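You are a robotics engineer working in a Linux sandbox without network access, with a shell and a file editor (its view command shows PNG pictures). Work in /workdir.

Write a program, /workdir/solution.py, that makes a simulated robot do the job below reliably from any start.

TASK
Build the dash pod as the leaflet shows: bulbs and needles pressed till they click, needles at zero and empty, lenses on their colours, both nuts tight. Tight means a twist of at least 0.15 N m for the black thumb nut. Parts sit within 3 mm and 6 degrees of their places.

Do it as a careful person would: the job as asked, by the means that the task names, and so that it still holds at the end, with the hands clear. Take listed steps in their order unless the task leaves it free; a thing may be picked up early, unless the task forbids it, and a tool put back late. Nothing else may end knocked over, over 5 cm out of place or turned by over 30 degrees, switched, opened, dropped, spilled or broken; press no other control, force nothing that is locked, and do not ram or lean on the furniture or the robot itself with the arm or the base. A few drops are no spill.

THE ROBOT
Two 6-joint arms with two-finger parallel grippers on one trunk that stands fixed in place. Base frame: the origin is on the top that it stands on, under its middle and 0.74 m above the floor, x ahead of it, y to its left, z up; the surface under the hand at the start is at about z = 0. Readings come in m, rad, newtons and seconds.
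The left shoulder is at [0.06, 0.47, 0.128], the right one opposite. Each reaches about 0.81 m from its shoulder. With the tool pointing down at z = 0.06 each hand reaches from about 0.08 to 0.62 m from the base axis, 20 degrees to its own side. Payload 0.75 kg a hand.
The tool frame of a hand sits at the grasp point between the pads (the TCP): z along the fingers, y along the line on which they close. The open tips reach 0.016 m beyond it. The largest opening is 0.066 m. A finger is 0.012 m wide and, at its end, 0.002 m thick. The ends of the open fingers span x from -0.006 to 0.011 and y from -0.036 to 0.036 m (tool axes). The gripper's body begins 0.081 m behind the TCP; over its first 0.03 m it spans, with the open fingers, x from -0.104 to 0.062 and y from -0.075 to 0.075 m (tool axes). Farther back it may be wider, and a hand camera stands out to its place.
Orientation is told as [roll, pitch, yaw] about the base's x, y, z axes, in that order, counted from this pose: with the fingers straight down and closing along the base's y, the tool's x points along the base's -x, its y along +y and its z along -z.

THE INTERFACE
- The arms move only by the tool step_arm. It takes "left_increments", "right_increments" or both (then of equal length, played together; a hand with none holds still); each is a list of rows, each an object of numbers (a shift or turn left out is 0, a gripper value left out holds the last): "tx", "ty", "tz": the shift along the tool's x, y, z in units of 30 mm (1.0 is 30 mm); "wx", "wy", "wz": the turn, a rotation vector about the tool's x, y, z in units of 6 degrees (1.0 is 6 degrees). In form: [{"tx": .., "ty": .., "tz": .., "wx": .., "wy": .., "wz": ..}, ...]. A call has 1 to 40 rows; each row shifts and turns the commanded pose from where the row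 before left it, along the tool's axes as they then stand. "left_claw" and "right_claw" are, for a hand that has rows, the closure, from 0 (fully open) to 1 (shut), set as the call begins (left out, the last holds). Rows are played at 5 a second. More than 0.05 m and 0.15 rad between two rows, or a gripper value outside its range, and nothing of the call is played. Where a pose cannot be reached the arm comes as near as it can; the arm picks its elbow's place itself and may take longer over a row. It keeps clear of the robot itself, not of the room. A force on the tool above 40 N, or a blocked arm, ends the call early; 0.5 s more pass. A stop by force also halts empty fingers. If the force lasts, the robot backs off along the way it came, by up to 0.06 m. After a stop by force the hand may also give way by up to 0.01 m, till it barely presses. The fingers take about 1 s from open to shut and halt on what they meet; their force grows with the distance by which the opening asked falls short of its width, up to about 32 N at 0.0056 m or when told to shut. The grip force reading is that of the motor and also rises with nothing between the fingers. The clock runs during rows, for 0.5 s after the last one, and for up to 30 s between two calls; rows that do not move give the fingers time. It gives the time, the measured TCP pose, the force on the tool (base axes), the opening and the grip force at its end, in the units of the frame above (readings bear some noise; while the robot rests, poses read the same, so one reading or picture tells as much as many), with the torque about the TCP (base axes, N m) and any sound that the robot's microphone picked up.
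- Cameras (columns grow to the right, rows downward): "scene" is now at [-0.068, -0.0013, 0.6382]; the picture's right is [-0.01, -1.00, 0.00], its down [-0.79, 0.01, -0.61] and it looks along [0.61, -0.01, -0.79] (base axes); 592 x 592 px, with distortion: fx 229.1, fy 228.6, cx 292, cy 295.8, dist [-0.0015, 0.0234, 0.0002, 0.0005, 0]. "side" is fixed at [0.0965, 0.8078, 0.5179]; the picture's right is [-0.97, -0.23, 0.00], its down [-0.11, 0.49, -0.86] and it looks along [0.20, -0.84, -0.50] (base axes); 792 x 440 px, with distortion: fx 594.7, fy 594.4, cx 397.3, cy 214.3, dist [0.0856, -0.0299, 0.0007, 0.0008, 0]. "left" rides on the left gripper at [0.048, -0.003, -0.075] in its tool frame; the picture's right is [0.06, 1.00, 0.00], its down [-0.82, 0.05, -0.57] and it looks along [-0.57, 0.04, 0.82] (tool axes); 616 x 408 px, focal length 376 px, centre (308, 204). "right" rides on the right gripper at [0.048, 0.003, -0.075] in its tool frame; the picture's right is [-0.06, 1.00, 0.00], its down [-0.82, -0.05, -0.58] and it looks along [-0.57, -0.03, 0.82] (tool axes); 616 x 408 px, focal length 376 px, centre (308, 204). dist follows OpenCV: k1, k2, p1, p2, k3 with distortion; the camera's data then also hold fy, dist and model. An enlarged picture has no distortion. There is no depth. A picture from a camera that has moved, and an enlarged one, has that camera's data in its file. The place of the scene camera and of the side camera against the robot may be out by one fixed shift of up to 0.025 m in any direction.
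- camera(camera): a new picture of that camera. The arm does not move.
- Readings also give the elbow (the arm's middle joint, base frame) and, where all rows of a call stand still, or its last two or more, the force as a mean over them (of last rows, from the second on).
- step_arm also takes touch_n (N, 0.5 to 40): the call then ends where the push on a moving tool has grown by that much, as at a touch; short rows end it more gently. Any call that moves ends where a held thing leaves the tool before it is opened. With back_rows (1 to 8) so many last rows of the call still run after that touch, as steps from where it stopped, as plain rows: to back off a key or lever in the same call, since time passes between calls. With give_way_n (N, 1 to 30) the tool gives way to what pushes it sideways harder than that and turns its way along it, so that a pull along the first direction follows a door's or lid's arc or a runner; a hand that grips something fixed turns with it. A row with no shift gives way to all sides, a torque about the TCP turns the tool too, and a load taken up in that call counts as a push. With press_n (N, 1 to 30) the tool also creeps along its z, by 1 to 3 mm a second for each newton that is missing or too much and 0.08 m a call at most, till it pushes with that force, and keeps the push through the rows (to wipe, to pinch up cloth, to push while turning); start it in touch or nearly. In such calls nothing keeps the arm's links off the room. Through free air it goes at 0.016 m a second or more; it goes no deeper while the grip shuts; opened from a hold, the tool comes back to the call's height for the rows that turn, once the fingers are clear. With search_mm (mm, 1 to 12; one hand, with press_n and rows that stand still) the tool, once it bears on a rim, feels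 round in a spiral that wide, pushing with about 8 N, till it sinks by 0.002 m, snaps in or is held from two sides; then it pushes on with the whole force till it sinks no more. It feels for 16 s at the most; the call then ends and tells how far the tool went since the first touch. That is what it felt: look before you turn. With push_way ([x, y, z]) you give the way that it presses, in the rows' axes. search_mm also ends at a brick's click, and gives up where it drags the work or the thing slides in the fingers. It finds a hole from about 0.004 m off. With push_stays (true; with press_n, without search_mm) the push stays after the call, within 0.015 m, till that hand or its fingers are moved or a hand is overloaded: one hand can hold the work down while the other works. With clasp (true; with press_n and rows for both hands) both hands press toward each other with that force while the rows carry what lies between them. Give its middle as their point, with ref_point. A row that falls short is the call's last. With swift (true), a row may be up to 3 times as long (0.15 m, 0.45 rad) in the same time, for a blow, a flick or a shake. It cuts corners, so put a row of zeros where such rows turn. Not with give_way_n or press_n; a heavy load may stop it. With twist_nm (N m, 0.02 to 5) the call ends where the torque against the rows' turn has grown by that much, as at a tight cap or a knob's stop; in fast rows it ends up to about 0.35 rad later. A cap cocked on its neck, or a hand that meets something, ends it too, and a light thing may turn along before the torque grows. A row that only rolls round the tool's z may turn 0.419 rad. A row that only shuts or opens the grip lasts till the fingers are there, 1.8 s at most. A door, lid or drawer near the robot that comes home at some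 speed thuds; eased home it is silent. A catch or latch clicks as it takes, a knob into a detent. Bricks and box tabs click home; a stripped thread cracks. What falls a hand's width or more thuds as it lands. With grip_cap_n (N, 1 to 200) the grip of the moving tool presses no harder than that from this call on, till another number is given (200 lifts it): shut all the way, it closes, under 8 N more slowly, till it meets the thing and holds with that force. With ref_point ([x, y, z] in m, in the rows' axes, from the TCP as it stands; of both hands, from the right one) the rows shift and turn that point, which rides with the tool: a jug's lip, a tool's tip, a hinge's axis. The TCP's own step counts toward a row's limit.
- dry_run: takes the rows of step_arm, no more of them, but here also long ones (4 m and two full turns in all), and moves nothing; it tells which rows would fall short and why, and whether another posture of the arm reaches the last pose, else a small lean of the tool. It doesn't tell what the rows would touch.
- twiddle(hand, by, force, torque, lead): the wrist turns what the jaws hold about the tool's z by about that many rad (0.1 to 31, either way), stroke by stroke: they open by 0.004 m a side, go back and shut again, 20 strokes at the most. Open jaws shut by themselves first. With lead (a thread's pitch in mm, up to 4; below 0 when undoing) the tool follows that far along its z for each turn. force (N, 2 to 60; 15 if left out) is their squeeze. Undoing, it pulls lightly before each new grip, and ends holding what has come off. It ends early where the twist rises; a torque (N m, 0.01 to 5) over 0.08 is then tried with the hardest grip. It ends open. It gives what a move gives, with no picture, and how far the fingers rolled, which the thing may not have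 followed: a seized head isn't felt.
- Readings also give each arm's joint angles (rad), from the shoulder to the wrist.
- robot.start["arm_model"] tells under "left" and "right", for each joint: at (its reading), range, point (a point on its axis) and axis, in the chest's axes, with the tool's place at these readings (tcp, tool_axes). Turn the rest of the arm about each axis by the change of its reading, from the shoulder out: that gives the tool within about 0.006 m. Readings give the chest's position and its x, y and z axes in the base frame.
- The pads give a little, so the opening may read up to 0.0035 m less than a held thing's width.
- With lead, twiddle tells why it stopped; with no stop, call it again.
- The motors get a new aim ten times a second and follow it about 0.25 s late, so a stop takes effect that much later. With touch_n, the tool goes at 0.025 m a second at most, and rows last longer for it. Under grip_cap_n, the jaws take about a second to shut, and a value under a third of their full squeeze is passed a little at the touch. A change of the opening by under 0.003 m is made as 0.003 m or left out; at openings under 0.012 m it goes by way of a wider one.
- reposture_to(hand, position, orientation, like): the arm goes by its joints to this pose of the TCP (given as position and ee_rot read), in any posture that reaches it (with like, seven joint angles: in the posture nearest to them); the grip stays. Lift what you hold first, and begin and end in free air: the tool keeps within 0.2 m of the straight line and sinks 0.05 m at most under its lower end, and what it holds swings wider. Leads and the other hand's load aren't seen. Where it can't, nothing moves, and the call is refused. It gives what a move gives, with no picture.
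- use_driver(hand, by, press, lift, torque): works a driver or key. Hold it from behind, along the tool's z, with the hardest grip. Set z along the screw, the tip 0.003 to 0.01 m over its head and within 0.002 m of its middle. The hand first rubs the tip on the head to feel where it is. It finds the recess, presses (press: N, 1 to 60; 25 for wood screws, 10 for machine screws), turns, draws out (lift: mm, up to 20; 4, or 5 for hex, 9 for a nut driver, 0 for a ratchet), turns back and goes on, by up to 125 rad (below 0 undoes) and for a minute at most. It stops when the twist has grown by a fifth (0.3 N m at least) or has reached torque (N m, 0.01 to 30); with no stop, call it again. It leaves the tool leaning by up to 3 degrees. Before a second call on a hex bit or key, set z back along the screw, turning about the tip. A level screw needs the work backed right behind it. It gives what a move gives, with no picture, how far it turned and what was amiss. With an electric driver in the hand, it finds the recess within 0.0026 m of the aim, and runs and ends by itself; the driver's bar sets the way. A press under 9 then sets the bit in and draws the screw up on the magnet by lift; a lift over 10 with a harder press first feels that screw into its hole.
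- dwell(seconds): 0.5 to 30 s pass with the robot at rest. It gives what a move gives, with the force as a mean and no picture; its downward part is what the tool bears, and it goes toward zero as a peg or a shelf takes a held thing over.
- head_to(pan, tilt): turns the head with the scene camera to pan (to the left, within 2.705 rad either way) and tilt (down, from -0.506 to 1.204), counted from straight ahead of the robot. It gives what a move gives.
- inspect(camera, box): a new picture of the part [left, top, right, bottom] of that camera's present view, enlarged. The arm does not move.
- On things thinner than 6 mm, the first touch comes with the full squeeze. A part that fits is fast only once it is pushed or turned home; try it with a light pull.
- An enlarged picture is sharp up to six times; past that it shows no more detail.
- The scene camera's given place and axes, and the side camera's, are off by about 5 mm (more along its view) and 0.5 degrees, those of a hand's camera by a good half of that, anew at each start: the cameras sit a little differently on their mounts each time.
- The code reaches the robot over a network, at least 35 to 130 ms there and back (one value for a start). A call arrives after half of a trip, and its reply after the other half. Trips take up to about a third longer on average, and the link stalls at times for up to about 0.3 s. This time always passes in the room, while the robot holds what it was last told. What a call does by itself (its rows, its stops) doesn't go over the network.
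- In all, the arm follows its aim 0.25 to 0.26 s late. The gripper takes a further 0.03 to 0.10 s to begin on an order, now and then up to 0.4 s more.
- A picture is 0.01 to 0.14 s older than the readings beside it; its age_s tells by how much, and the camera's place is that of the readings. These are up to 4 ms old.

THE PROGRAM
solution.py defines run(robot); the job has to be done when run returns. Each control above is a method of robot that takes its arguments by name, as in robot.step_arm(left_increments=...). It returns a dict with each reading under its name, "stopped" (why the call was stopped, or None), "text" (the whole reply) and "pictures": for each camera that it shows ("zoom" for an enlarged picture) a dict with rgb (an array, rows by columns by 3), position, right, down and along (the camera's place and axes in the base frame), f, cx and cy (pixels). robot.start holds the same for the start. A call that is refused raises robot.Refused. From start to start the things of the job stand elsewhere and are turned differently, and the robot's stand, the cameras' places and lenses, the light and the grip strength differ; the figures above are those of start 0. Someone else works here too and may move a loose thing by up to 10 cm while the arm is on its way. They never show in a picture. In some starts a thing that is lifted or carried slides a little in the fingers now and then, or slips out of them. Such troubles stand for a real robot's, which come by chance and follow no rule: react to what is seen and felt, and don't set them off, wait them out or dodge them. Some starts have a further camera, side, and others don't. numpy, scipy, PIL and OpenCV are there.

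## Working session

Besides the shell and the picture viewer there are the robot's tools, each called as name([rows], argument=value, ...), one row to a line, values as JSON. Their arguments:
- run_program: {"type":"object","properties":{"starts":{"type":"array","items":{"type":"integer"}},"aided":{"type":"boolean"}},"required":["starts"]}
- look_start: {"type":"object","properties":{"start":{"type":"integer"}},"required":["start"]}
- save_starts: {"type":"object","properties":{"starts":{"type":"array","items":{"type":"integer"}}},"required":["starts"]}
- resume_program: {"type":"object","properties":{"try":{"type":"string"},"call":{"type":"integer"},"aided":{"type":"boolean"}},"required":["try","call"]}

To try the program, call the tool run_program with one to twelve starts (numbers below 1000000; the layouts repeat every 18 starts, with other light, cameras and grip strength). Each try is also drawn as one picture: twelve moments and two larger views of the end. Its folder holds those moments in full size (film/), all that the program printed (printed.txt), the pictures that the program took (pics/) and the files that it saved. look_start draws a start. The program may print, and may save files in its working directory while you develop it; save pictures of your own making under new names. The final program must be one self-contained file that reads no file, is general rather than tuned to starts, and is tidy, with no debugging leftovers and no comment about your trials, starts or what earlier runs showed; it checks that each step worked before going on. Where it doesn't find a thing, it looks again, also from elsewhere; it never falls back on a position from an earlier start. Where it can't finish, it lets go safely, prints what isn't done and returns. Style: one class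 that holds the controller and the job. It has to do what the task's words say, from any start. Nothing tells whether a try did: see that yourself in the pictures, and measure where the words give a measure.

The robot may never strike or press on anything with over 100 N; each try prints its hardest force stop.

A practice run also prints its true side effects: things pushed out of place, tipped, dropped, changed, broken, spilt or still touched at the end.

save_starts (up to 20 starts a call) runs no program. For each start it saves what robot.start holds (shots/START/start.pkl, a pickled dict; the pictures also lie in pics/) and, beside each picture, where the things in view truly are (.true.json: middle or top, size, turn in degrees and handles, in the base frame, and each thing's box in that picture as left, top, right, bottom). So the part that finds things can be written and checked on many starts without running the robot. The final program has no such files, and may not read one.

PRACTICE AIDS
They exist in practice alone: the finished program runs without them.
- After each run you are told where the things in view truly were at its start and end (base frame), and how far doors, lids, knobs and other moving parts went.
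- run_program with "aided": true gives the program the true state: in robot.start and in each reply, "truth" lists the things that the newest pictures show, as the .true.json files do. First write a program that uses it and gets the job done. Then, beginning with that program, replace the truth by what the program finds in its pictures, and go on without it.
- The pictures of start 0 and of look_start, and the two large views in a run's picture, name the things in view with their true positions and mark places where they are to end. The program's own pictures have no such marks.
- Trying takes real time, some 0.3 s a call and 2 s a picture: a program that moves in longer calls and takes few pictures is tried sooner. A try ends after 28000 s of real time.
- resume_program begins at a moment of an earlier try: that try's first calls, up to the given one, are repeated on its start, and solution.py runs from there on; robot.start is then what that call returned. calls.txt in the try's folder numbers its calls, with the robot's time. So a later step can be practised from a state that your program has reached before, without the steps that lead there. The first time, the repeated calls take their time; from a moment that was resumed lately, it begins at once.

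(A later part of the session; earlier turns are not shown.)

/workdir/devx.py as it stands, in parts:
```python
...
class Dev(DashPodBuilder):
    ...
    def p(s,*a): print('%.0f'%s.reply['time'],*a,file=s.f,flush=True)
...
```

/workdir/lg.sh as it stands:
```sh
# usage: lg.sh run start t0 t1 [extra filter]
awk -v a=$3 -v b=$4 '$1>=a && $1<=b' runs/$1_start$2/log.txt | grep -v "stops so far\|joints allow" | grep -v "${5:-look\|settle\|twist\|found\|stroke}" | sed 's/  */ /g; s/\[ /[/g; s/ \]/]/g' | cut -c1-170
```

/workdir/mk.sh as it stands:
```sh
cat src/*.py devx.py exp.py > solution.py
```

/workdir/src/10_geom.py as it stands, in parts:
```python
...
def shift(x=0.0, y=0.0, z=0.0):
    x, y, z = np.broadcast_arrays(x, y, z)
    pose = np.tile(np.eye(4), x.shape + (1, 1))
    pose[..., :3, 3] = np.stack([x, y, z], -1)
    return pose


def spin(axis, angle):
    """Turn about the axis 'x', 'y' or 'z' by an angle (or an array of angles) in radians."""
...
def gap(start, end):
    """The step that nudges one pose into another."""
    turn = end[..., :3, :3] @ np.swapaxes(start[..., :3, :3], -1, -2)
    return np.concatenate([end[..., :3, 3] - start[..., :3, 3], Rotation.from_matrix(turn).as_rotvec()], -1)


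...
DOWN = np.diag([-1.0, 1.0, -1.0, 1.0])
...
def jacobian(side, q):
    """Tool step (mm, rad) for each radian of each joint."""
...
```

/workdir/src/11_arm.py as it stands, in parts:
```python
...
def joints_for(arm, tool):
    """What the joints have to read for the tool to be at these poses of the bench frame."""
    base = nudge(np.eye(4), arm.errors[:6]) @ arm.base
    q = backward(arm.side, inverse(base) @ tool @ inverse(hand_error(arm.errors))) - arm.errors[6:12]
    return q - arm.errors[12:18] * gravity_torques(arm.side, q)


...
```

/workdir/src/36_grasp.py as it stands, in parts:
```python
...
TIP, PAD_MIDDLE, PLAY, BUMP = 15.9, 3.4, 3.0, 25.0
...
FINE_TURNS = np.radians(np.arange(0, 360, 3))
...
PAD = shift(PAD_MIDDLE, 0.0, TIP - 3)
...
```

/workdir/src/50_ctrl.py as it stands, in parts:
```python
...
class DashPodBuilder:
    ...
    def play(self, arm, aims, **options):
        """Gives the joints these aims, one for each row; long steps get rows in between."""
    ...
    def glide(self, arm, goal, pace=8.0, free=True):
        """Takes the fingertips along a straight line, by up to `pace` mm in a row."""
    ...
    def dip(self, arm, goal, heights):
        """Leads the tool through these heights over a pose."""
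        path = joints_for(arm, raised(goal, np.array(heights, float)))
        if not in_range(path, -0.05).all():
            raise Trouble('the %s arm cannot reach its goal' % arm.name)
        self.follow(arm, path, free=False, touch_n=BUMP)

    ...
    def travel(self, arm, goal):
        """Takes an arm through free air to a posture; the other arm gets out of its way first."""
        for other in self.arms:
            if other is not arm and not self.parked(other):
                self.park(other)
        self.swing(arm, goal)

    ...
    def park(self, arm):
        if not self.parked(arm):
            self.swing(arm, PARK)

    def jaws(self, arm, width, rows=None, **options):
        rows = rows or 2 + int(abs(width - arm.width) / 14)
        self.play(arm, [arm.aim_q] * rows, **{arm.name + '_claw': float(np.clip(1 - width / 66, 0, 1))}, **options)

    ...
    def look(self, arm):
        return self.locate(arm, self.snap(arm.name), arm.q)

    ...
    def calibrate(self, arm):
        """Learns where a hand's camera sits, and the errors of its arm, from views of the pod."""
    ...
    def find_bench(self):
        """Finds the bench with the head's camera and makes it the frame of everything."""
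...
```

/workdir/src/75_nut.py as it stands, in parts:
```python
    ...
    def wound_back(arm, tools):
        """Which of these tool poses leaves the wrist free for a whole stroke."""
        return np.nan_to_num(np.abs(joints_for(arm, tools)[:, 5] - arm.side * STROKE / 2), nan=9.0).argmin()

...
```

```bash
cd /workdir && grep -n "grasp\|found.*bulb\|TROUBLE" runs/032_start57/log.txt | cut -c1-170 | head -30; ls runs/032_start57/ov | grep pano | head -3; cat src/20_bench.py | sed -n 1,122p
```

```text
10:10 found #9 bulb [-135.06  174.77   18.01] lean 89 share 0.80 col 0.80
11:10 found #10 bulb [-125.88  117.38   18.  ] lean 89 share 0.79 col 0.78
12:10 found #11 bulb [-148.83  224.12    6.1 ] lean 89 share 0.78 col 0.78
13:10 found #12 bulb [-93.98 337.26  18.  ] lean 89 share 0.74 col 0.67
14:10 found #13 bulb [-100.03  185.13   25.01] lean 0 share 0.62 col 0.42
32:112 grasp bulb left lean -0 cost 2.8 
70:207 grasp bulb left lean 45 cost 5.6 
105:288 grasp bulb left lean -90 cost 41.4 
150:395 grasp bulb left lean -90 cost 41.6 
203:516 grasp bulb left lean 0 cost inf 
204:516 TROUBLE no grasp was found for the bulb
213:516 found #63 bulb [-148.72  224.27    6.1 ] lean 89 share 0.78 col 0.77
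218:516 grasp bulb left lean -0 cost inf 
219:516 TROUBLE no grasp was found for the bulb
228:516 found #75 bulb [-148.71  224.29    6.1 ] lean 90 share 0.79 col 0.77
233:516 grasp bulb left lean -0 cost inf 
234:516 TROUBLE no grasp was found for the bulb
243:516 found #87 bulb [-148.75  224.31    6.11] lean 89 share 0.80 col 0.76
248:516 grasp bulb left lean -0 cost inf 
249:516 TROUBLE no grasp was found for the bulb
258:516 found #99 bulb [-148.72  224.3     6.1 ] lean 90 share 0.79 col 0.77
263:516 grasp bulb left lean -0 cost inf 
264:516 TROUBLE no grasp was found for the bulb
273:516 found #111 bulb [-148.72  224.28    6.11] lean 90 share 0.80 col 0.77
278:516 grasp bulb left lean 0 cost inf 
279:516 TROUBLE no grasp was found for the bulb
288:516 found #123 bulb [-148.72  224.32    6.1 ] lean 90 share 0.78 col 0.75
293:516 grasp bulb left lean -0 cost inf 
294:516 TROUBLE no grasp was found for the bulb
303:516 found #135 bulb [-148.73  224.28    6.11] lean 89 share 0.80 col 0.77
pano_0009.jpg
pano_0515.jpg
# ---------------------------------------------------------------- the bench

BOARD_TOP, RACK_FLOOR, POD_FLOOR, SOCKET_TOP, WALL_TOP, STUD_TOP = 12.0, 12.8, 26.0, 34.0, 38.0, 74.0
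SOCKETS = [(-27.0, 51.0), (-27.0, 17.0), (-27.0, -17.0), (-27.0, -51.0), (6.0, -17.0)]
LENS_COLOURS = ['green', 'blue', 'red', 'orange']
STUDS = [(26.0, 96.0), (26.0, -96.0)]
RINGS = [(32.0, -50.0, 20.2, -np.pi / 2), (26.0, 26.0, 30.2, np.pi / 2)]
RACK_HOLES = [(-100.0, 145.0 + 40 * i) for i in range(5)]
LEAFLET_HALF, LEAFLET_SLOPE = 213.0, 1.9
EAR_TOP, THREAD, PITCH, TIGHT, STROKE = 65.3, 7.5, 1.25, 0.15, 5.6
MAP_CORNER, MAP_SHAPE = np.array([-400.0, -650.0]), (800, 1300)


def ring(x, y, radius, count=24, start=0.0, end=2 * np.pi):
    angle = np.linspace(start, end, count + 1)
    return np.c_[x + radius * np.cos(angle), y + radius * np.sin(angle)]


def box(x0, x1, y0, y1):
    return np.array([(x0, y0), (x1, y0), (x1, y1), (x0, y1), (x0, y0)], float)


def prism(outline, low, high):
    return np.vstack([np.c_[outline, np.full(len(outline), z)] for z in (low, high)])


def pod_outline(inset=0.0):
    """The rounded trapezium of the pod's wall."""
    corners = [(-25.7, -57.8, -180, -100.7), (47.8, -71.7, -100.7, 0), (47.8, 71.7, 0, 100.7), (-25.7, 57.8, 100.7, 180)]
    line = np.vstack([ring(x, y, 18.3 - inset, 6, *np.radians([start, end])) for x, y, start, end in corners])
    return np.vstack([line, line[:1]])


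def edge_points(line, z, contrast, spacing):
    """Rows of middle, run and contrast (1: lighter on the left, -1: darker, 0: either) for the bits of a line."""
    line = np.c_[line, np.full(len(line), z)] if line.shape[1] == 2 else line
    rows = []
    for a, b in zip(line, line[1:]):
        count = max(1, int(np.linalg.norm(b - a) / spacing))
        rows += [np.r_[a + (b - a) * (i + 0.5) / count, (b - a) / count, contrast] for i in range(count)]
    return np.array(rows)


def circle_points(x, y, z, radius, contrast, count, start=0.0, end=2 * np.pi):
    angle = start + (end - start) * (np.arange(count) + 0.5) / count
    cos, sin, one, bit = radius * np.cos(angle), radius * np.sin(angle), np.ones(count), (end - start) / count
    return np.c_[x + cos, y + sin, z * one, -sin * bit, cos * bit, 0 * one, contrast * one]


WORK_AREA = box(-270, 250, -510, 510)
LOOKOUTS = [(60, 30), (110, 200), (60, 380), (-120, 300), (-160, 100),
            (60, -30), (110, -200), (60, -380), (-120, -300), (-160, -100)]


def bench_edges():
    edges = [edge_points(box(-139.3, 139.3, -349.3, 349.3), BOARD_TOP, 1, 10),
             edge_points(box(-58.6, 77.7, -112.5, 112.5), 19.8, 0, 7),
             edge_points(box(-112.45, -87.5, 132.5, 317.4), 19.8, 1, 8),
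             edge_points(box(-131.1, -112.9, -60.25, 60.25), 12.2, 1, 6),
             edge_points(pod_outline(), WALL_TOP, 1, 5), edge_points(pod_outline(3.5), WALL_TOP, -1, 5)]
    for x, y in SOCKETS:
        edges += [circle_points(x, y, 33.25, 7.5, 0, 16), circle_points(x, y, 32.75, 4.37, -1, 12)]
    edges += [circle_points(x, y, 26.25, 12.37, 0, 24) for x, y in SOCKETS[:4]]
    for x, y, radius, notch in RINGS:
        edges += [circle_points(x, y, 33.0, radius + wall, contrast, int(1.4 * radius), notch + 0.25, notch + 6.03)
                  for wall, contrast in ((0.0, -1), (3.33, 1))]
    edges += [circle_points(x, y, 38.1, 9.56, 1, 16) for x, y in STUDS]
    edges += [circle_points(x, y, 20.3, 4.2, 1, 10) for x in (-47.95, 68.1) for y in (-103.0, 103.0)]
    edges += [circle_points(x, y, 19.8, 4.4, -1, 10) for x, y in RACK_HOLES]
    return np.vstack(edges)


def paint(heights, outline, top):
    """Sets a height map (one cell to the mm) to a height within an outline."""
    cv2.fillPoly(heights, [np.round((outline - MAP_CORNER)[:, ::-1] * 16).astype(np.int32)], float(top), shift=4)


def height_at(heights, points):
    cell = np.clip(np.rint(points[..., :2] - MAP_CORNER).astype(np.int32), 0, np.array(MAP_SHAPE) - 1)
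    return heights[cell[..., 0], cell[..., 1]]


def bench_heights():
    heights = np.zeros(MAP_SHAPE, np.float32)
    shapes = [(box(-139, 139, -349, 349), BOARD_TOP), (box(-112, -88, 133, 317), 19.8), (box(-70, 88, -30, 30), 19.8),
              (box(-16, 35, -123, 123), 19.8), (box(-58, 77, -112, 112), 19.8),
              (pod_outline(0.4), WALL_TOP), (pod_outline(3.6), POD_FLOOR)]
    for x, y, radius, _ in RINGS:
        shapes += [(ring(x, y, radius + 2.9, 48), 33.0), (ring(x, y, radius, 48), POD_FLOOR)]
    for x, y in SOCKETS:
        shapes += [(ring(x, y, 7.0), 33.25), (ring(x, y, 4.6), POD_FLOOR)]
    shapes += [(ring(x, y, 4.6), RACK_FLOOR) for x, y in RACK_HOLES]
    for x, y in STUDS:
        shapes += [(ring(x, y, 9.0), WALL_TOP), (ring(x, y, 4.0), STUD_TOP)]
    for outline, top in shapes:
        paint(heights, outline, top)
    return heights


def fixtures(base):
    """The corners of the robot's feet, shoulders and mast, with the berth that its arms give them."""
    foot = np.array([(x, way * y) for x, y in ((116, 64), (53, 129), (-32, 129), (-120, 64)) for way in (1, -1)])
    shapes = [(ring(0, 0, 56), 48), (ring(-10, 0, 40), 150)]
    for y in (470, -470):
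        shapes += [(foot + (60, y), 52), (ring(60, y, 70), 170)]
    return [carry(base, prism(outline, 0, top)) for outline, top in shapes]


def surroundings(base, leaflet):
    """The height map of the bench with the leaflet behind it and the robot's mast and feet."""
    heights = BENCH_HEIGHTS.copy()
    for x in range(-4, 170, 4):
        outline = np.c_[box(x, 220, -LEAFLET_HALF - 4, LEAFLET_HALF + 4), np.zeros(5)]
        paint(heights, carry(leaflet, outline)[:, :2], min(LEAFLET_SLOPE * (x + 8), 300))
    for corners in fixtures(base):
        paint(heights, cv2.convexHull(np.float32(corners[:, :2]))[:, 0], corners[:, 2].max())
    return heights


BENCH_EDGES, BENCH_HEIGHTS = bench_edges(), bench_heights()
```

```bash
cd /workdir && python - <<'EOF'
import cv2
im=cv2.imread('runs/032_start57/ov/pano_0515.jpg'); print(im.shape)
h,w=im.shape[:2]
cv2.imwrite('tmp/a.png',cv2.resize(im[h//3:,:w//2],None,fx=1.2,fy=1.2,interpolation=cv2.INTER_CUBIC))
EOF
cat src/11_arm.py; sh lg.sh 032 65 1470 1640 | cut -c1-180 | head -70
```

```text
(682, 1488, 3)
def gravity_torques(side, q):
    """Torque (N m) that the arm's weight puts on each joint."""
    *joints, tool = links(side, q)
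    elbow, wrist = joints[2][..., :3, 3], joints[4][..., :3, 3]
    weights = [(8.0, elbow), (4.4, wrist), (7.4, tool[..., :3, 3] - 90 * tool[..., :3, 2])]
    torques = []
    for i, joint in enumerate(joints):
        axis = joint[..., :3, 1] if i in (1, 2, 4) else -side * joint[..., :3, 2]
        lever = sum(weight * (place - joint[..., :3, 3]) for weight, place in weights[min(max(i - 1, 0), 2):])
        torques.append((axis[..., 1] * lever[..., 0] - axis[..., 0] * lever[..., 1]) / 1000)
    return np.stack(torques, -1)


# The errors of an arm: where the bench lies (6), joint offsets (6), sag of the joints (6), the
# pose of the hand on the wrist (6), and what is left over in the present posture (6).
ERROR_SPREAD = np.r_[25, 25, 2, 0.002, 0.002, 0.03, [0.04] * 6, 0, 0.002, 0.004, 0.005, 0.005, 0,
                     [1.0] * 3, [0.005] * 3, [0.2] * 3, [0.0008] * 3]


def true_pose(arm, q, errors=None):
    """Where the tool really is, in the bench frame, when the joints read q."""
    errors = arm.errors if errors is None else errors
    bent = q + errors[6:12] + errors[12:18] * gravity_torques(arm.side, q)
    return nudge(np.eye(4), errors[:6]) @ arm.base @ forward(arm.side, bent) @ hand_error(errors)


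def hand_error(errors):
    return nudge(np.eye(4), errors[18:24] + errors[24:])


def joints_for(arm, tool):
    """What the joints have to read for the tool to be at these poses of the bench frame."""
    base = nudge(np.eye(4), arm.errors[:6]) @ arm.base
    q = backward(arm.side, inverse(base) @ tool @ inverse(hand_error(arm.errors))) - arm.errors[6:12]
    return q - arm.errors[12:18] * gravity_torques(arm.side, q)


def in_range(q, margin=0.0):
    """Whether postures keep clear of the joints' ends and of the straight wrist."""
    return np.all((q > JOINT_LOW + margin) & (q < JOINT_HIGH - margin), -1)


# A joint stays behind its aim by a sag and by friction, both of which grow with its load.
STIFFNESS = np.array([43.0, 265.0, 227.0, 10.4, 37.0, 10.4])
PUSH_STIFFNESS = np.array([55.0, 250.0, 220.0, 55.0, 70.0, 30.0])
LAG_GUESS = np.r_[[0.0] * 6, [-0.4] * 6, 0.0018, 0.005, 0.004, 0.0025, 0.0028, 0.0018, [0.3] * 6]
LAG_SPREAD = np.r_[0.0005, 0.003, 0.003, 0.001, 0.001, 0.001, [0.35] * 6,
                   0.0007, 0.003, 0.002, 0.001, 0.001, 0.001, [0.2] * 6]


def lag_terms(side, q, way):
    """The matrix that turns an arm's lag figures into each joint's lag when it moves that way."""
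    load = gravity_torques(side, q) / STIFFNESS
    return np.hstack([np.eye(6), np.diag(load), np.diag(way), np.diag(way * np.abs(load))])


def kalman(mean, spread, terms, surprise, noise):
    gain = np.linalg.solve(terms @ spread @ terms.T + noise, terms @ spread).T
    spread = spread - gain @ terms @ spread
    return mean + gain @ surprise, (spread + spread.T) / 2


1505 TROUBLE something is in the way of the right hand
1518 ===== nut
1537 TROUBLE something is in the way of the right hand
1550 ===== nut
1569 TROUBLE something is in the way of the right hand
1583 ===== nut
```

View /workdir/tmp/a.png

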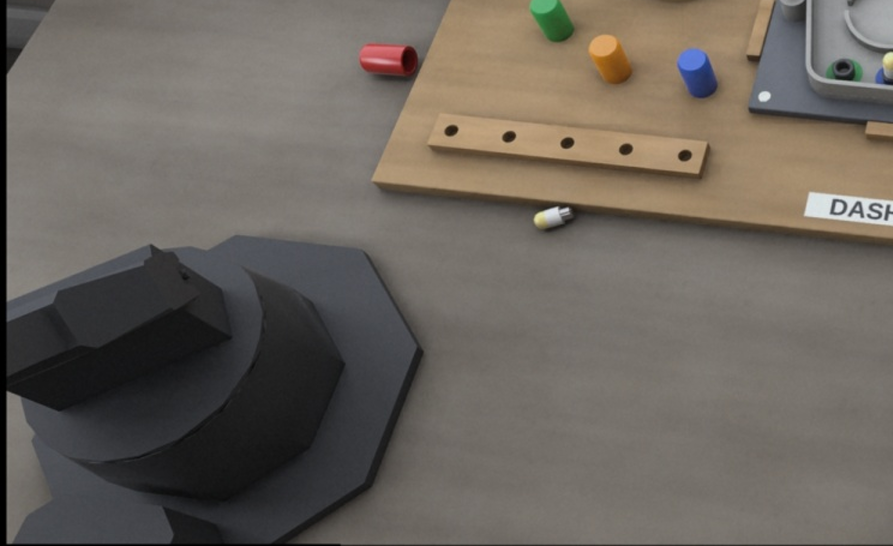

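```bash
cd /workdir && cat lg.sh; awk '$1>=1480 && $1<=1600' runs/032_start65/log.txt | grep -v "look\|twist\|found" | cut -c1-170 | head -50; echo; awk '$1>=535 && $1<=560' runs/032_start85/log.txt | grep -v "twist\|found" | cut -c1-200 | tail -12; echo;  awk '$1>=1700 && $1<=1745' runs/032_start85/log.txt | grep -v "twist\|found" | cut -c1-220 | tail -22
```

```text
# usage: lg.sh run start t0 t1 [extra filter]
awk -v a=$3 -v b=$4 '$1>=a && $1<=b' runs/$1_start$2/log.txt | grep -v "stops so far\|joints allow" | grep -v "${5:-look\|settle\|twist\|found\|stroke}" | sed 's/  */ /g; s/\[ /[/g; s/ \]/]/g' | cut -c1-170
1481 settle [-0.85 -0.69 -3.18] [ 0.1   0.27 -1.5 ] [10.2 15.5  1.5]
1483 settle [0.34 1.21 0.1 ] [-0.41 -0.15 -3.  ] [10.8 16.9  1.8]
1491 stroke 4.021830796713459 0.08 [ 25.25 -97.46  90.87]
1499 settle [ 0.51 -0.78 -4.3 ] [0. 0. 0.] [10.4 15.   2.2]
1502 settle [0.93 0.44 1.97] [ 0.31 -0.47 -1.5 ] [13.  16.7  1.1]
1505 settle [ 0.26 -0.31 -6.15] [ 0.86 -0.2  -0.32] [ 7.4 11.6  2. ]
1505 TROUBLE something is in the way of the right hand
1518 ===== nut
1534 settle [ 2.04 -0.04 -0.97] [0. 0. 0.] [10.9 18.5  0.8]
1537 settle [-0.64 -0.5  -4.85] [ 1.23 -0.02 -0.58] [ 7.8 10.9  1.6]
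1537 TROUBLE something is in the way of the right hand
1550 ===== nut
1567 settle [ 0.48 -0.72 -2.66] [0. 0. 0.] [12.1 18.5  1.5]
1569 settle [ -1.46  -1.78 -10.41] [ 0.29 -0.43 -1.5 ] [4.8 6.2 2. ]
1569 TROUBLE something is in the way of the right hand
1583 ===== nut
1599 settle [ 0.06 -0.73  1.15] [0. 0. 0.] [11.8 17.7  2. ]

535 closed [-0.54  1.52 -1.81  0.64  0.1  -0.12] w 10.2 F [-1.52  3.73  2.09]
537    look left share 0.00 [0. 0. 0. 0. 0. 0.]
537 grip #57 bulb s0.66 l0.63 c0.38 [18, 134] moved [-0.4  0.  -0.3  0.   0.  -0. ] at [-140.2  168.8   47.4] err [-0.1 -0.   0.3] tilt 126/126 yaw 175/148.0
537 station [ 73.39 272.73  20.59] [ 0.52  0.86 -0.  ] True
544    look left share 0.00 [0. 0. 0. 0. 0. 0.]
552 tumble lean 52 cost 5.4
558    look left share 0.39 [ 0.18 -0.09 -0.36  0.84  3.96  0.23]
558 refit #58 bulb s0.62 l0.66 c0.45 [175, 91] moved [  1.9  -1.5  -2.9  91.6 154.9  -0.8] at [ 74.6 269.7  17.7] err [-0.3  0.3 -0.3] tilt 90/90 yaw -115/-31.0
558 TROUBLE the left arm cannot reach its goal

1706 grasp nut right lean -0 cost -97.5 
1712    look right share 0.71 [ 0.37 -1.89 -0.35 -1.31 -2.22 -5.41]
1712 refit #168 nut s0.63 l0.46 c0.71 [130, 133] moved [ 0.2  0.7 -2.6  0.1 -0.   0.2] at [  41.1 -164.2   11.5] err [ 1.1 -1.2 -0.5] tilt 0/0 yaw -106/-152.0
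1716    look right share 0.63 [ 0.18 -0.98 -0.13 -0.58 -1.39 -2.64]
1716 refit #169 nut s0.59 l0.53 c0.63 [19, 133] moved [ 0.1 -0.2 -0.1 -0.1  0.  -0. ] at [  41.1 -164.5   11.4] err [ 1.2 -1.5 -0.6] tilt 0/0 yaw -106/-152.0
1720 settle [ 0.37 -0.86  0.23] [0. 0. 0.] [1.4 0.8 4. ]
1722 closed [-0.35  0.38 -1.09 -0.09  0.33 -0.41] w 22.4 F [-1.05 -1.09  2.59]
1725    look right share 0.71 [ 0.1  -0.48  0.03 -1.36 -0.58 -0.81]
1725 grip #170 nut s0.54 l0.54 c0.83 [4, 88] moved [-0.  -0.1 -0.1 -0.4  0.1  0. ] at [  40.3 -164.4   41.5] err [ 1.4 -1.3 -0.5] tilt 1/1 yaw -106/-151.0
1731    look right share 0.32 [ 0.04 -0.53 -0.12 -0.99 -1.28  0.61]
1731 grip #171 nut s0.47 l0.53 c0.84 [45, 87] moved [0.3 0.1 0.2 0.  0.  0. ] at [ 26.3 -96.5  97.3] err [-0.6 -0.5  0.3] tilt 0/1 yaw 24/-21.0
1733    look right share 0.42 [ 0.59 -0.75  0.06 -2.35 -0.32  1.52]
1733 grip #172 nut s0.55 l0.56 c0.87 [39, 87] moved [ 0.1  0.1  0.2  0.  -0.   0. ] at [ 27.5 -95.9  83.5] err [0.5 0.1 0.5] tilt 0/1 yaw 24/-21.0
1736 settle [-1.06  0.47 -1.03] [0. 0. 0.] [1.7 0.5 5.9]
1739    REPLY {'stopped': 'stopped in row 7 (right hand): the force on the tool passed its limit at 40 N (the readings are from after the stop); the commanded pose is now the measured one', 'stopped in row 7 (right hand)
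1739 TROUBLE the right arm was stopped: stopped in row 7 (right hand): the force on the tool passed its limit at 40 N (the readings are from after the stop); the commanded pose is now the measured one
1742 ===== nut
1744    look right share 0.33 [ 0.22 -0.33  0.14 -0.99 -0.35 -0.09]
1744 grip #173 nut s0.57 l0.58 c0.83 [41, 87] moved [ 0.1  0.1  0.   0.1 -0.2 -0. ] at [ 25.7 -94.7  97.9] err [-0.3 -0.7 -0.1] tilt 0/1 yaw 24/-21.0
```

```bash
cd /workdir && grep "^1739    REPLY" runs/032_start85/log.txt | cut -c230-900; awk '$1>=1744 && $1<=1775' runs/032_start85/log.txt | grep -v "twist\|found\|look" | cut -c1-150; grep -n "173[0-9]\.\|174[0-2]\." runs/032_start85/calls.txt | cut -c1-200 | tail; echo; grep -h "settle" runs/03[12]*/log.txt | sed 's/[][]/ /g' | awk '$5<-3.6{print $5,$8,$11}' | sort -n | tr '\n' ';' | cut -c1-2500
```

```text
orce on the tool passed its limit at 40 N (the readings are from after the stop); the commanded pose is now the measured one'}
1744 grip #173 nut s0.57 l0.58 c0.83 [41, 87] moved [ 0.1  0.1  0.   0.1 -0.2 -0. ] at [ 25.7 -94.7  97.9] err [-0.3 -0.7 -0.1] tilt 0/1 yaw 24/-21.0
1746 grip #174 nut s0.59 l0.65 c0.87 [35, 85] moved [ 0.1  0.   0.1  0.1 -0.2  0. ] at [ 26.2 -96.1  83. ] err [ 0.2 -1.1 -0. ] tilt 0/1 yaw 24/-21.0
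1749 settle [ 1.1  -0.71 -0.71] [0. 0. 0.] [1.2 1.4 3.8]
1752 settle [ 0.6 -0.5 -0.2] [ 0.66 -0.43 -0.42] [0.2 0.8 2.5]
1755 settle [-0.96  0.17 -1.63] [ 1.02 -0.72 -0.54] [ 2.8  3.8 11.2]
1758 settle [ 1.34 -0.07 -0.38] [ 0.45 -0.62 -1.52] [-0.8  0.1  8. ]
1761 settle [-0.91  0.42 -1.9 ] [ 1.25 -0.66 -1.74] [ 2.3  2.  12.3]
1764 settle [ 0.8  -0.11 -1.5 ] [ 0.71 -0.41 -2.88] [-1.4 -1.  11.8]
1765 pushed 3 [-0.77  0.02  1.29  0.16  0.07 -0.04] w 22.4 F [-2.4 -2.2 10.4]
1773 sunk 1.545393420270031 [ -2.7  -1.6 -14.6]
988:988 1730.9 s step_arm
989:989 1731.0 s inspect
990:990 1731.2 s camera
991:991 1733.3 s step_arm
992:992 1733.5 s inspect
993:993 1733.8 s camera
994:994 1736.3 s step_arm
995:995 1739.0 s step_arm
996:996 1741.9 s step_arm

-10.41 -1.5 2.;-7.58 0. 10.3;-7.49 -1.5 11.3;-6.28 0. -0.2;-6.24 0. 9.3;-6.15 -0.32 2.;-4.94 0. 2.;-4.91 0. 2.3;-4.85 -0.58 1.6;-4.5 0. 12.3;-4.47 -1.5 13.8;-4.32 0. -1.3;-4.3 0. 2.2;-3.74 1.5 2.8;
```

```bash
cd /workdir && grep -n " 149[0-9]\.\| 150[0-6]\.\| 156[0-9]\." runs/032_start65/calls.txt | cut -c1-260 | head -20; sed -n 60,117p src/10_geom.py
```

```text
907:907 1490.9 s step_arm
908:908 1492.0 s step_arm
909:909 1493.6 s step_arm
910:910 1497.4 s step_arm
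911:911 1497.4 s camera
912:912 1499.4 s step_arm
913:913 1502.0 s step_arm
914:914 1504.6 s step_arm
915:915 1506.2 s step_arm
962:962 1561.9 s step_arm
963:963 1562.7 s step_arm
964:964 1562.7 s camera
965:965 1564.9 s step_arm
966:966 1564.9 s camera
967:967 1566.9 s step_arm
968:968 1569.4 s step_arm


def unit(vector):
    return vector / (np.linalg.norm(vector, axis=-1, keepdims=True) + 1e-12)


def wrap(angle):
    return (angle + np.pi) % (2 * np.pi) - np.pi


# ---------------------------------------------------------------- the arms

DOWN = np.diag([-1.0, 1.0, -1.0, 1.0])
UPPER_ARM, ELBOW_BEND = np.hypot(59.55, 300.0), np.arctan2(59.55, 300.0)
FOREARM, HAND = 300.0, 199.7
JOINT_LOW = np.array([-3.05, -1.81, 0.45, -3.0, 0.25, -3.0])
JOINT_HIGH = np.array([3.05, 1.22, 3.05, 3.0, 2.15, 3.0])
PARK = np.array([-0.55, -0.7, 2.25, 0.0, 1.45, 0.0])


def links(side, q):
    """Frames of the six joints and the tool in the base frame; side is 1 (left) or -1 (right)."""
    q = np.moveaxis(q, -1, 0)
    waist = shift(60.0, 470.0 * side, 128.0) @ spin('z', -side * q[0])
    shoulder = waist @ spin('y', q[1])
    elbow = shoulder @ shift(59.55, 0.0, 300.0) @ spin('y', q[2])
    forearm = elbow @ shift(z=FOREARM) @ spin('z', -side * q[3])
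    wrist = forearm @ spin('y', q[4])
    roll = wrist @ spin('z', -side * q[5])
    return waist, shoulder, elbow, forearm, wrist, roll, roll @ shift(z=HAND)


def forward(side, q):
    return links(side, q)[-1]


def backward(side, tool):
    """Joint angles for tool poses; NaN where out of reach."""
    x, y, z = np.moveaxis(tool[..., :3, 3] - HAND * tool[..., :3, 2] - (60.0, 470.0 * side, 128.0), -1, 0)
    heading, reach = np.arctan2(y, x), np.hypot(x, y)
    cosine = (reach ** 2 + z ** 2 - UPPER_ARM ** 2 - FOREARM ** 2) / (2 * UPPER_ARM * FOREARM)
    elbow = np.arccos(np.where(np.abs(cosine) < 1, cosine, np.nan))
    lift = np.arctan2(reach, z) - np.arctan2(FOREARM * np.sin(elbow), UPPER_ARM + FOREARM * cosine)
    rest = np.swapaxes(spin('z', heading) @ spin('y', lift + elbow), -1, -2) @ tool
    return np.stack([-side * heading, lift - ELBOW_BEND, elbow + ELBOW_BEND,
                     -side * np.arctan2(rest[..., 1, 2], rest[..., 0, 2]),
                     np.arccos(np.clip(rest[..., 2, 2], -1, 1)),
                     -side * np.arctan2(rest[..., 2, 1], -rest[..., 2, 0])], -1)


def jacobian(side, q):
    """Tool step (mm, rad) for each radian of each joint."""
    *joints, tool = links(side, q)
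    axes = [joint[..., :3, 1] if i in (1, 2, 4) else -side * joint[..., :3, 2] for i, joint in enumerate(joints)]
    return np.stack([np.concatenate([np.cross(axis, tool[..., :3, 3] - joint[..., :3, 3]), axis], -1)
                     for axis, joint in zip(axes, joints)], -1)
```

```bash
cd /workdir && cat > exp.py <<'EOF'
def run(robot):
    d=Dev(robot)
    for arm in d.arms: d.park(arm)
    d.find_bench(); arm=d.arms[1]; d.calibrate(arm)
    part=d.parts[-1]; pose=shift(z=3)@part.seat
    tools = pose @ shift(z=6.5) @ spin('z', FINE_TURNS) @ DOWN @ shift(-0.7, 0.0, -TIP)
    tool = tools[d.wound_back(arm, tools)]
    d.jaws(arm,33); d.travel(arm, joints_for(arm, shift(z=25.0) @ tool)); d.look(arm); d.glide(arm, shift(z=8.0) @ tool, 5)
    d.p('q',joints_for(arm,tool),'lag',arm.lag*1000); d.p(jacobian(arm.side,arm.q)[:3])
    for i in range(10):
        d.dip(arm,tool,[6,6,4,2,0])
        d.p('miss',gap(d.tool(arm)@PAD,tool@PAD)[:3],'aim-q',1000*(arm.aim_q-arm.q),'F',arm.force)
        if i%2:
            d.play(arm,[arm.aim_q]*4); d.p('   rest',gap(d.tool(arm)@PAD,tool@PAD)[:3],'aim-q',1000*(arm.aim_q-arm.q))
    for i in range(4):
        d.dip(arm,tool,[6,6]); d.p('up  ',gap(d.tool(arm)@PAD,tool@PAD)[:3],'aim-q',1000*(arm.aim_q-arm.q))
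        for h in (4,2,0):
            d.dip(arm,tool,[h]); d.p('dn',h,gap(d.tool(arm)@PAD,tool@PAD)[:3],'aim-q',1000*(arm.aim_q-arm.q))
EOF
sh mk.sh
```

```text
(no output)
```

run_program(starts=[65], aided=true)

```text
start 65: the program ran to its end; ended at 116 s after 66 calls; force stops 0; side effects: none; picture: runs/033_start65/film.png
truly, at the start (base frame, m): green lamp lens middle [0.32, 0.392, 0.027], turned -47.0 degrees; blue lamp lens middle [0.315, 0.25, 0.027], turned -90.0 degrees; red lamp lens middle [0.291, 0.467, 0.01], turned 0.0 degrees; orange lamp lens middle [0.357, 0.339, 0.027], turned -175.0 degrees; speedometer middle [0.381, 0.263, 0.027], turned -22.0 degrees; fuel gauge middle [0.505, 0.405, 0.021], turned -93.0 degrees; dash pod cover middle [0.411, -0.148, 0.034], turned -90.0 degrees; dash bulb middle [0.245, 0.433, 0.018], turned -37.0 degrees; dash bulb middle [0.276, 0.377, 0.018], turned -45.0 degrees; dash bulb middle [0.165, 0.35, 0.006], turned 146.0 degrees; dash bulb middle [0.273, 0.311, 0.018], turned 40.0 degrees; dash bulb middle [0.227, 0.277, 0.018], turned 23.0 degrees; long needle middle [0.216, -0.067, 0.017], turned -26.0 degrees; short needle middle [0.277, -0.147, 0.017], turned -162.0 degrees; black thumb nut middle [0.212, -0.184, 0.019], turned -150.0 degrees; black thumb nut middle [0.312, -0.233, 0.019], turned 136.0 degrees
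truly, at the end (base frame, m): green lamp lens middle [0.32, 0.392, 0.027], turned -47.0 degrees; blue lamp lens middle [0.315, 0.25, 0.027], turned -90.0 degrees; red lamp lens middle [0.291, 0.467, 0.01], turned 0.0 degrees; orange lamp lens middle [0.357, 0.339, 0.027], turned -175.0 degrees; speedometer middle [0.381, 0.263, 0.027], turned -22.0 degrees; fuel gauge middle [0.505, 0.405, 0.021], turned -93.0 degrees; dash pod cover middle [0.411, -0.148, 0.034], turned -90.0 degrees; dash bulb middle [0.245, 0.433, 0.018], turned -37.0 degrees; dash bulb middle [0.276, 0.377, 0.018], turned -45.0 degrees; dash bulb middle [0.165, 0.35, 0.006], turned 146.0 degrees; dash bulb middle [0.273, 0.311, 0.018], turned 40.0 degrees; dash bulb middle [0.227, 0.277, 0.018], turned 23.0 degrees; long needle middle [0.216, -0.067, 0.017], turned -26.0 degrees; short needle middle [0.277, -0.147, 0.017], turned -162.0 degrees; black thumb nut middle [0.212, -0.184, 0.019], turned -150.0 degrees; black thumb nut middle [0.312, -0.233, 0.019], turned 136.0 degrees
```

```bash
cd /workdir && grep -v look runs/033_start65/log.txt | cut -c1-200
```

```text
68 q [ 0.95  0.82  0.75  0.04  1.58 -2.81] lag [   0.87   -1.64    2.      1.37    0.97    0.34 -400.      3.68 -376.71   41.02 -200.68 -400.      1.17    8.36    3.15    1.73    2.09    1.52  300.   
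68 [[-461.22  -16.31 -109.25 -162.88 -115.17    0.  ]
 [ 316.83  -23.04 -154.26  115.02 -163.14   -0.  ]
 [   0.   -559.5  -299.32    8.02    0.48   -0.  ]]
70 miss [ 0.25 -0.05  2.78] aim-q [ -0.69 -17.99   1.21   3.01  -0.28  -2.8 ] F [11.2 17.4  1.9]
72 miss [-0.66 -0.49 -0.43] aim-q [ -0.6  -13.69   3.79   3.27   0.28  -2.25] F [ 9.5 13.6  2.4]
73    rest [-0.43 -0.32  0.35] aim-q [ -1.07 -13.86   1.5    4.03   1.34  -2.93]
75 miss [-0.52 -0.16 -1.25] aim-q [ -0.83 -13.61   6.38   6.22  -3.94  -1.92] F [ 8.9 12.2  2.3]
77 miss [-0.77 -0.82 -2.35] aim-q [ -0.88 -13.91  10.57   5.56  -4.7   -1.99] F [ 8.4 11.6  2.4]
79    rest [-0.77 -0.82 -2.35] aim-q [ -0.88 -13.91  10.57   5.56  -4.7   -1.99]
81 miss [-0.48 -0.69 -1.53] aim-q [ -0.99 -13.74   7.53   5.04  -3.08  -3.03] F [ 7.9 10.8  2. ]
83 miss [-0.3  -0.36 -0.26] aim-q [ -1.28 -13.97   3.75   5.93  -1.06  -3.08] F [11.1 15.1  2.1]
84    rest [-0.3  -0.36 -0.26] aim-q [ -1.28 -13.97   3.75   5.93  -1.06  -3.08]
86 miss [-0.23 -0.32 -1.04] aim-q [ -1.26 -13.95   6.33   5.77  -3.96  -3.15] F [2.6 4.8 0.3]
88 miss [-0.39 -0.46  0.44] aim-q [ -1.24 -14.54   2.51   5.95   0.93  -3.02] F [10.9 14.3  2. ]
90    rest [-0.39 -0.46  0.44] aim-q [ -1.24 -14.54   2.51   5.95   0.93  -3.02]
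92 miss [-0.14 -0.92 -3.44] aim-q [ -1.01 -13.56  13.6    3.22  -9.06  -2.19] F [ 8.7 11.   1.7]
94 miss [-0.69 -0.32 -1.19] aim-q [ -0.81 -13.69   6.32   4.42  -2.78  -1.88] F [ 9.8 14.3  3.1]
95    rest [-0.69 -0.32 -1.19] aim-q [ -0.81 -13.69   6.32   4.42  -2.78  -1.88]
97 up   [-0.7  -0.64 -4.59] aim-q [ -1.22  10.88 -15.32   6.59  13.2   -2.18]
98 dn 4 [-0.33 -0.16 -2.87] aim-q [-1.17 10.07 -2.32  6.29  8.15 -2.11]
99 dn 2 [-0.47  0.1  -3.86] aim-q [ -0.6  -14.02   9.21   6.08  -7.66  -1.98]
100 dn 0 [-0.82 -0.99 -2.79] aim-q [ -1.08 -14.7   13.52   5.85  -6.62  -2.09]
102 up   [-0.36 -0.01 -7.26] aim-q [ -0.84 -13.67  -3.96   5.99  -0.77  -2.28]
103 dn 4 [ 0.01  0.31 -0.46] aim-q [ -0.99 -12.39 -11.84   5.7   10.38  -1.93]
105 dn 2 [-0.38 -0.48 -1.97] aim-q [ -1.39  10.56 -10.09   6.23   6.77  -2.18]
106 dn 0 [-0.8  -0.82 -0.14] aim-q [-1.14  7.41  6.87  6.3  -0.56 -2.01]
108 up   [-0.56  0.05 -1.83] aim-q [ -0.33 -14.99 -19.6    5.49  14.89  -0.72]
109 dn 4 [-0.3   0.3  -2.96] aim-q [  0.74 -14.68  -9.71   5.46   3.6    2.18]
110 dn 2 [-0.55  0.19  2.74] aim-q [  0.83 -14.09 -12.66   5.79  13.67   2.15]
111 dn 0 [-1.23 -0.77 -2.98] aim-q [  1.   -14.49   3.25   5.64  -2.48   1.9 ]
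112 up   [ -1.39  -0.99 -10.08] aim-q [  0.87 -13.55   5.12   6.02  -2.77   0.96]
114 dn 4 [-1.29 -1.37 -5.28] aim-q [  0.25 -14.02   7.17   6.19   2.26   0.98]
115 dn 2 [-0.3   0.51  1.65] aim-q [ -0.72 -13.88  -9.4    6.74   8.46  -1.7 ]
116 dn 0 [-0.16  0.65  0.37] aim-q [ -0.62 -14.07  -8.62   6.41   0.68  -1.81]
```

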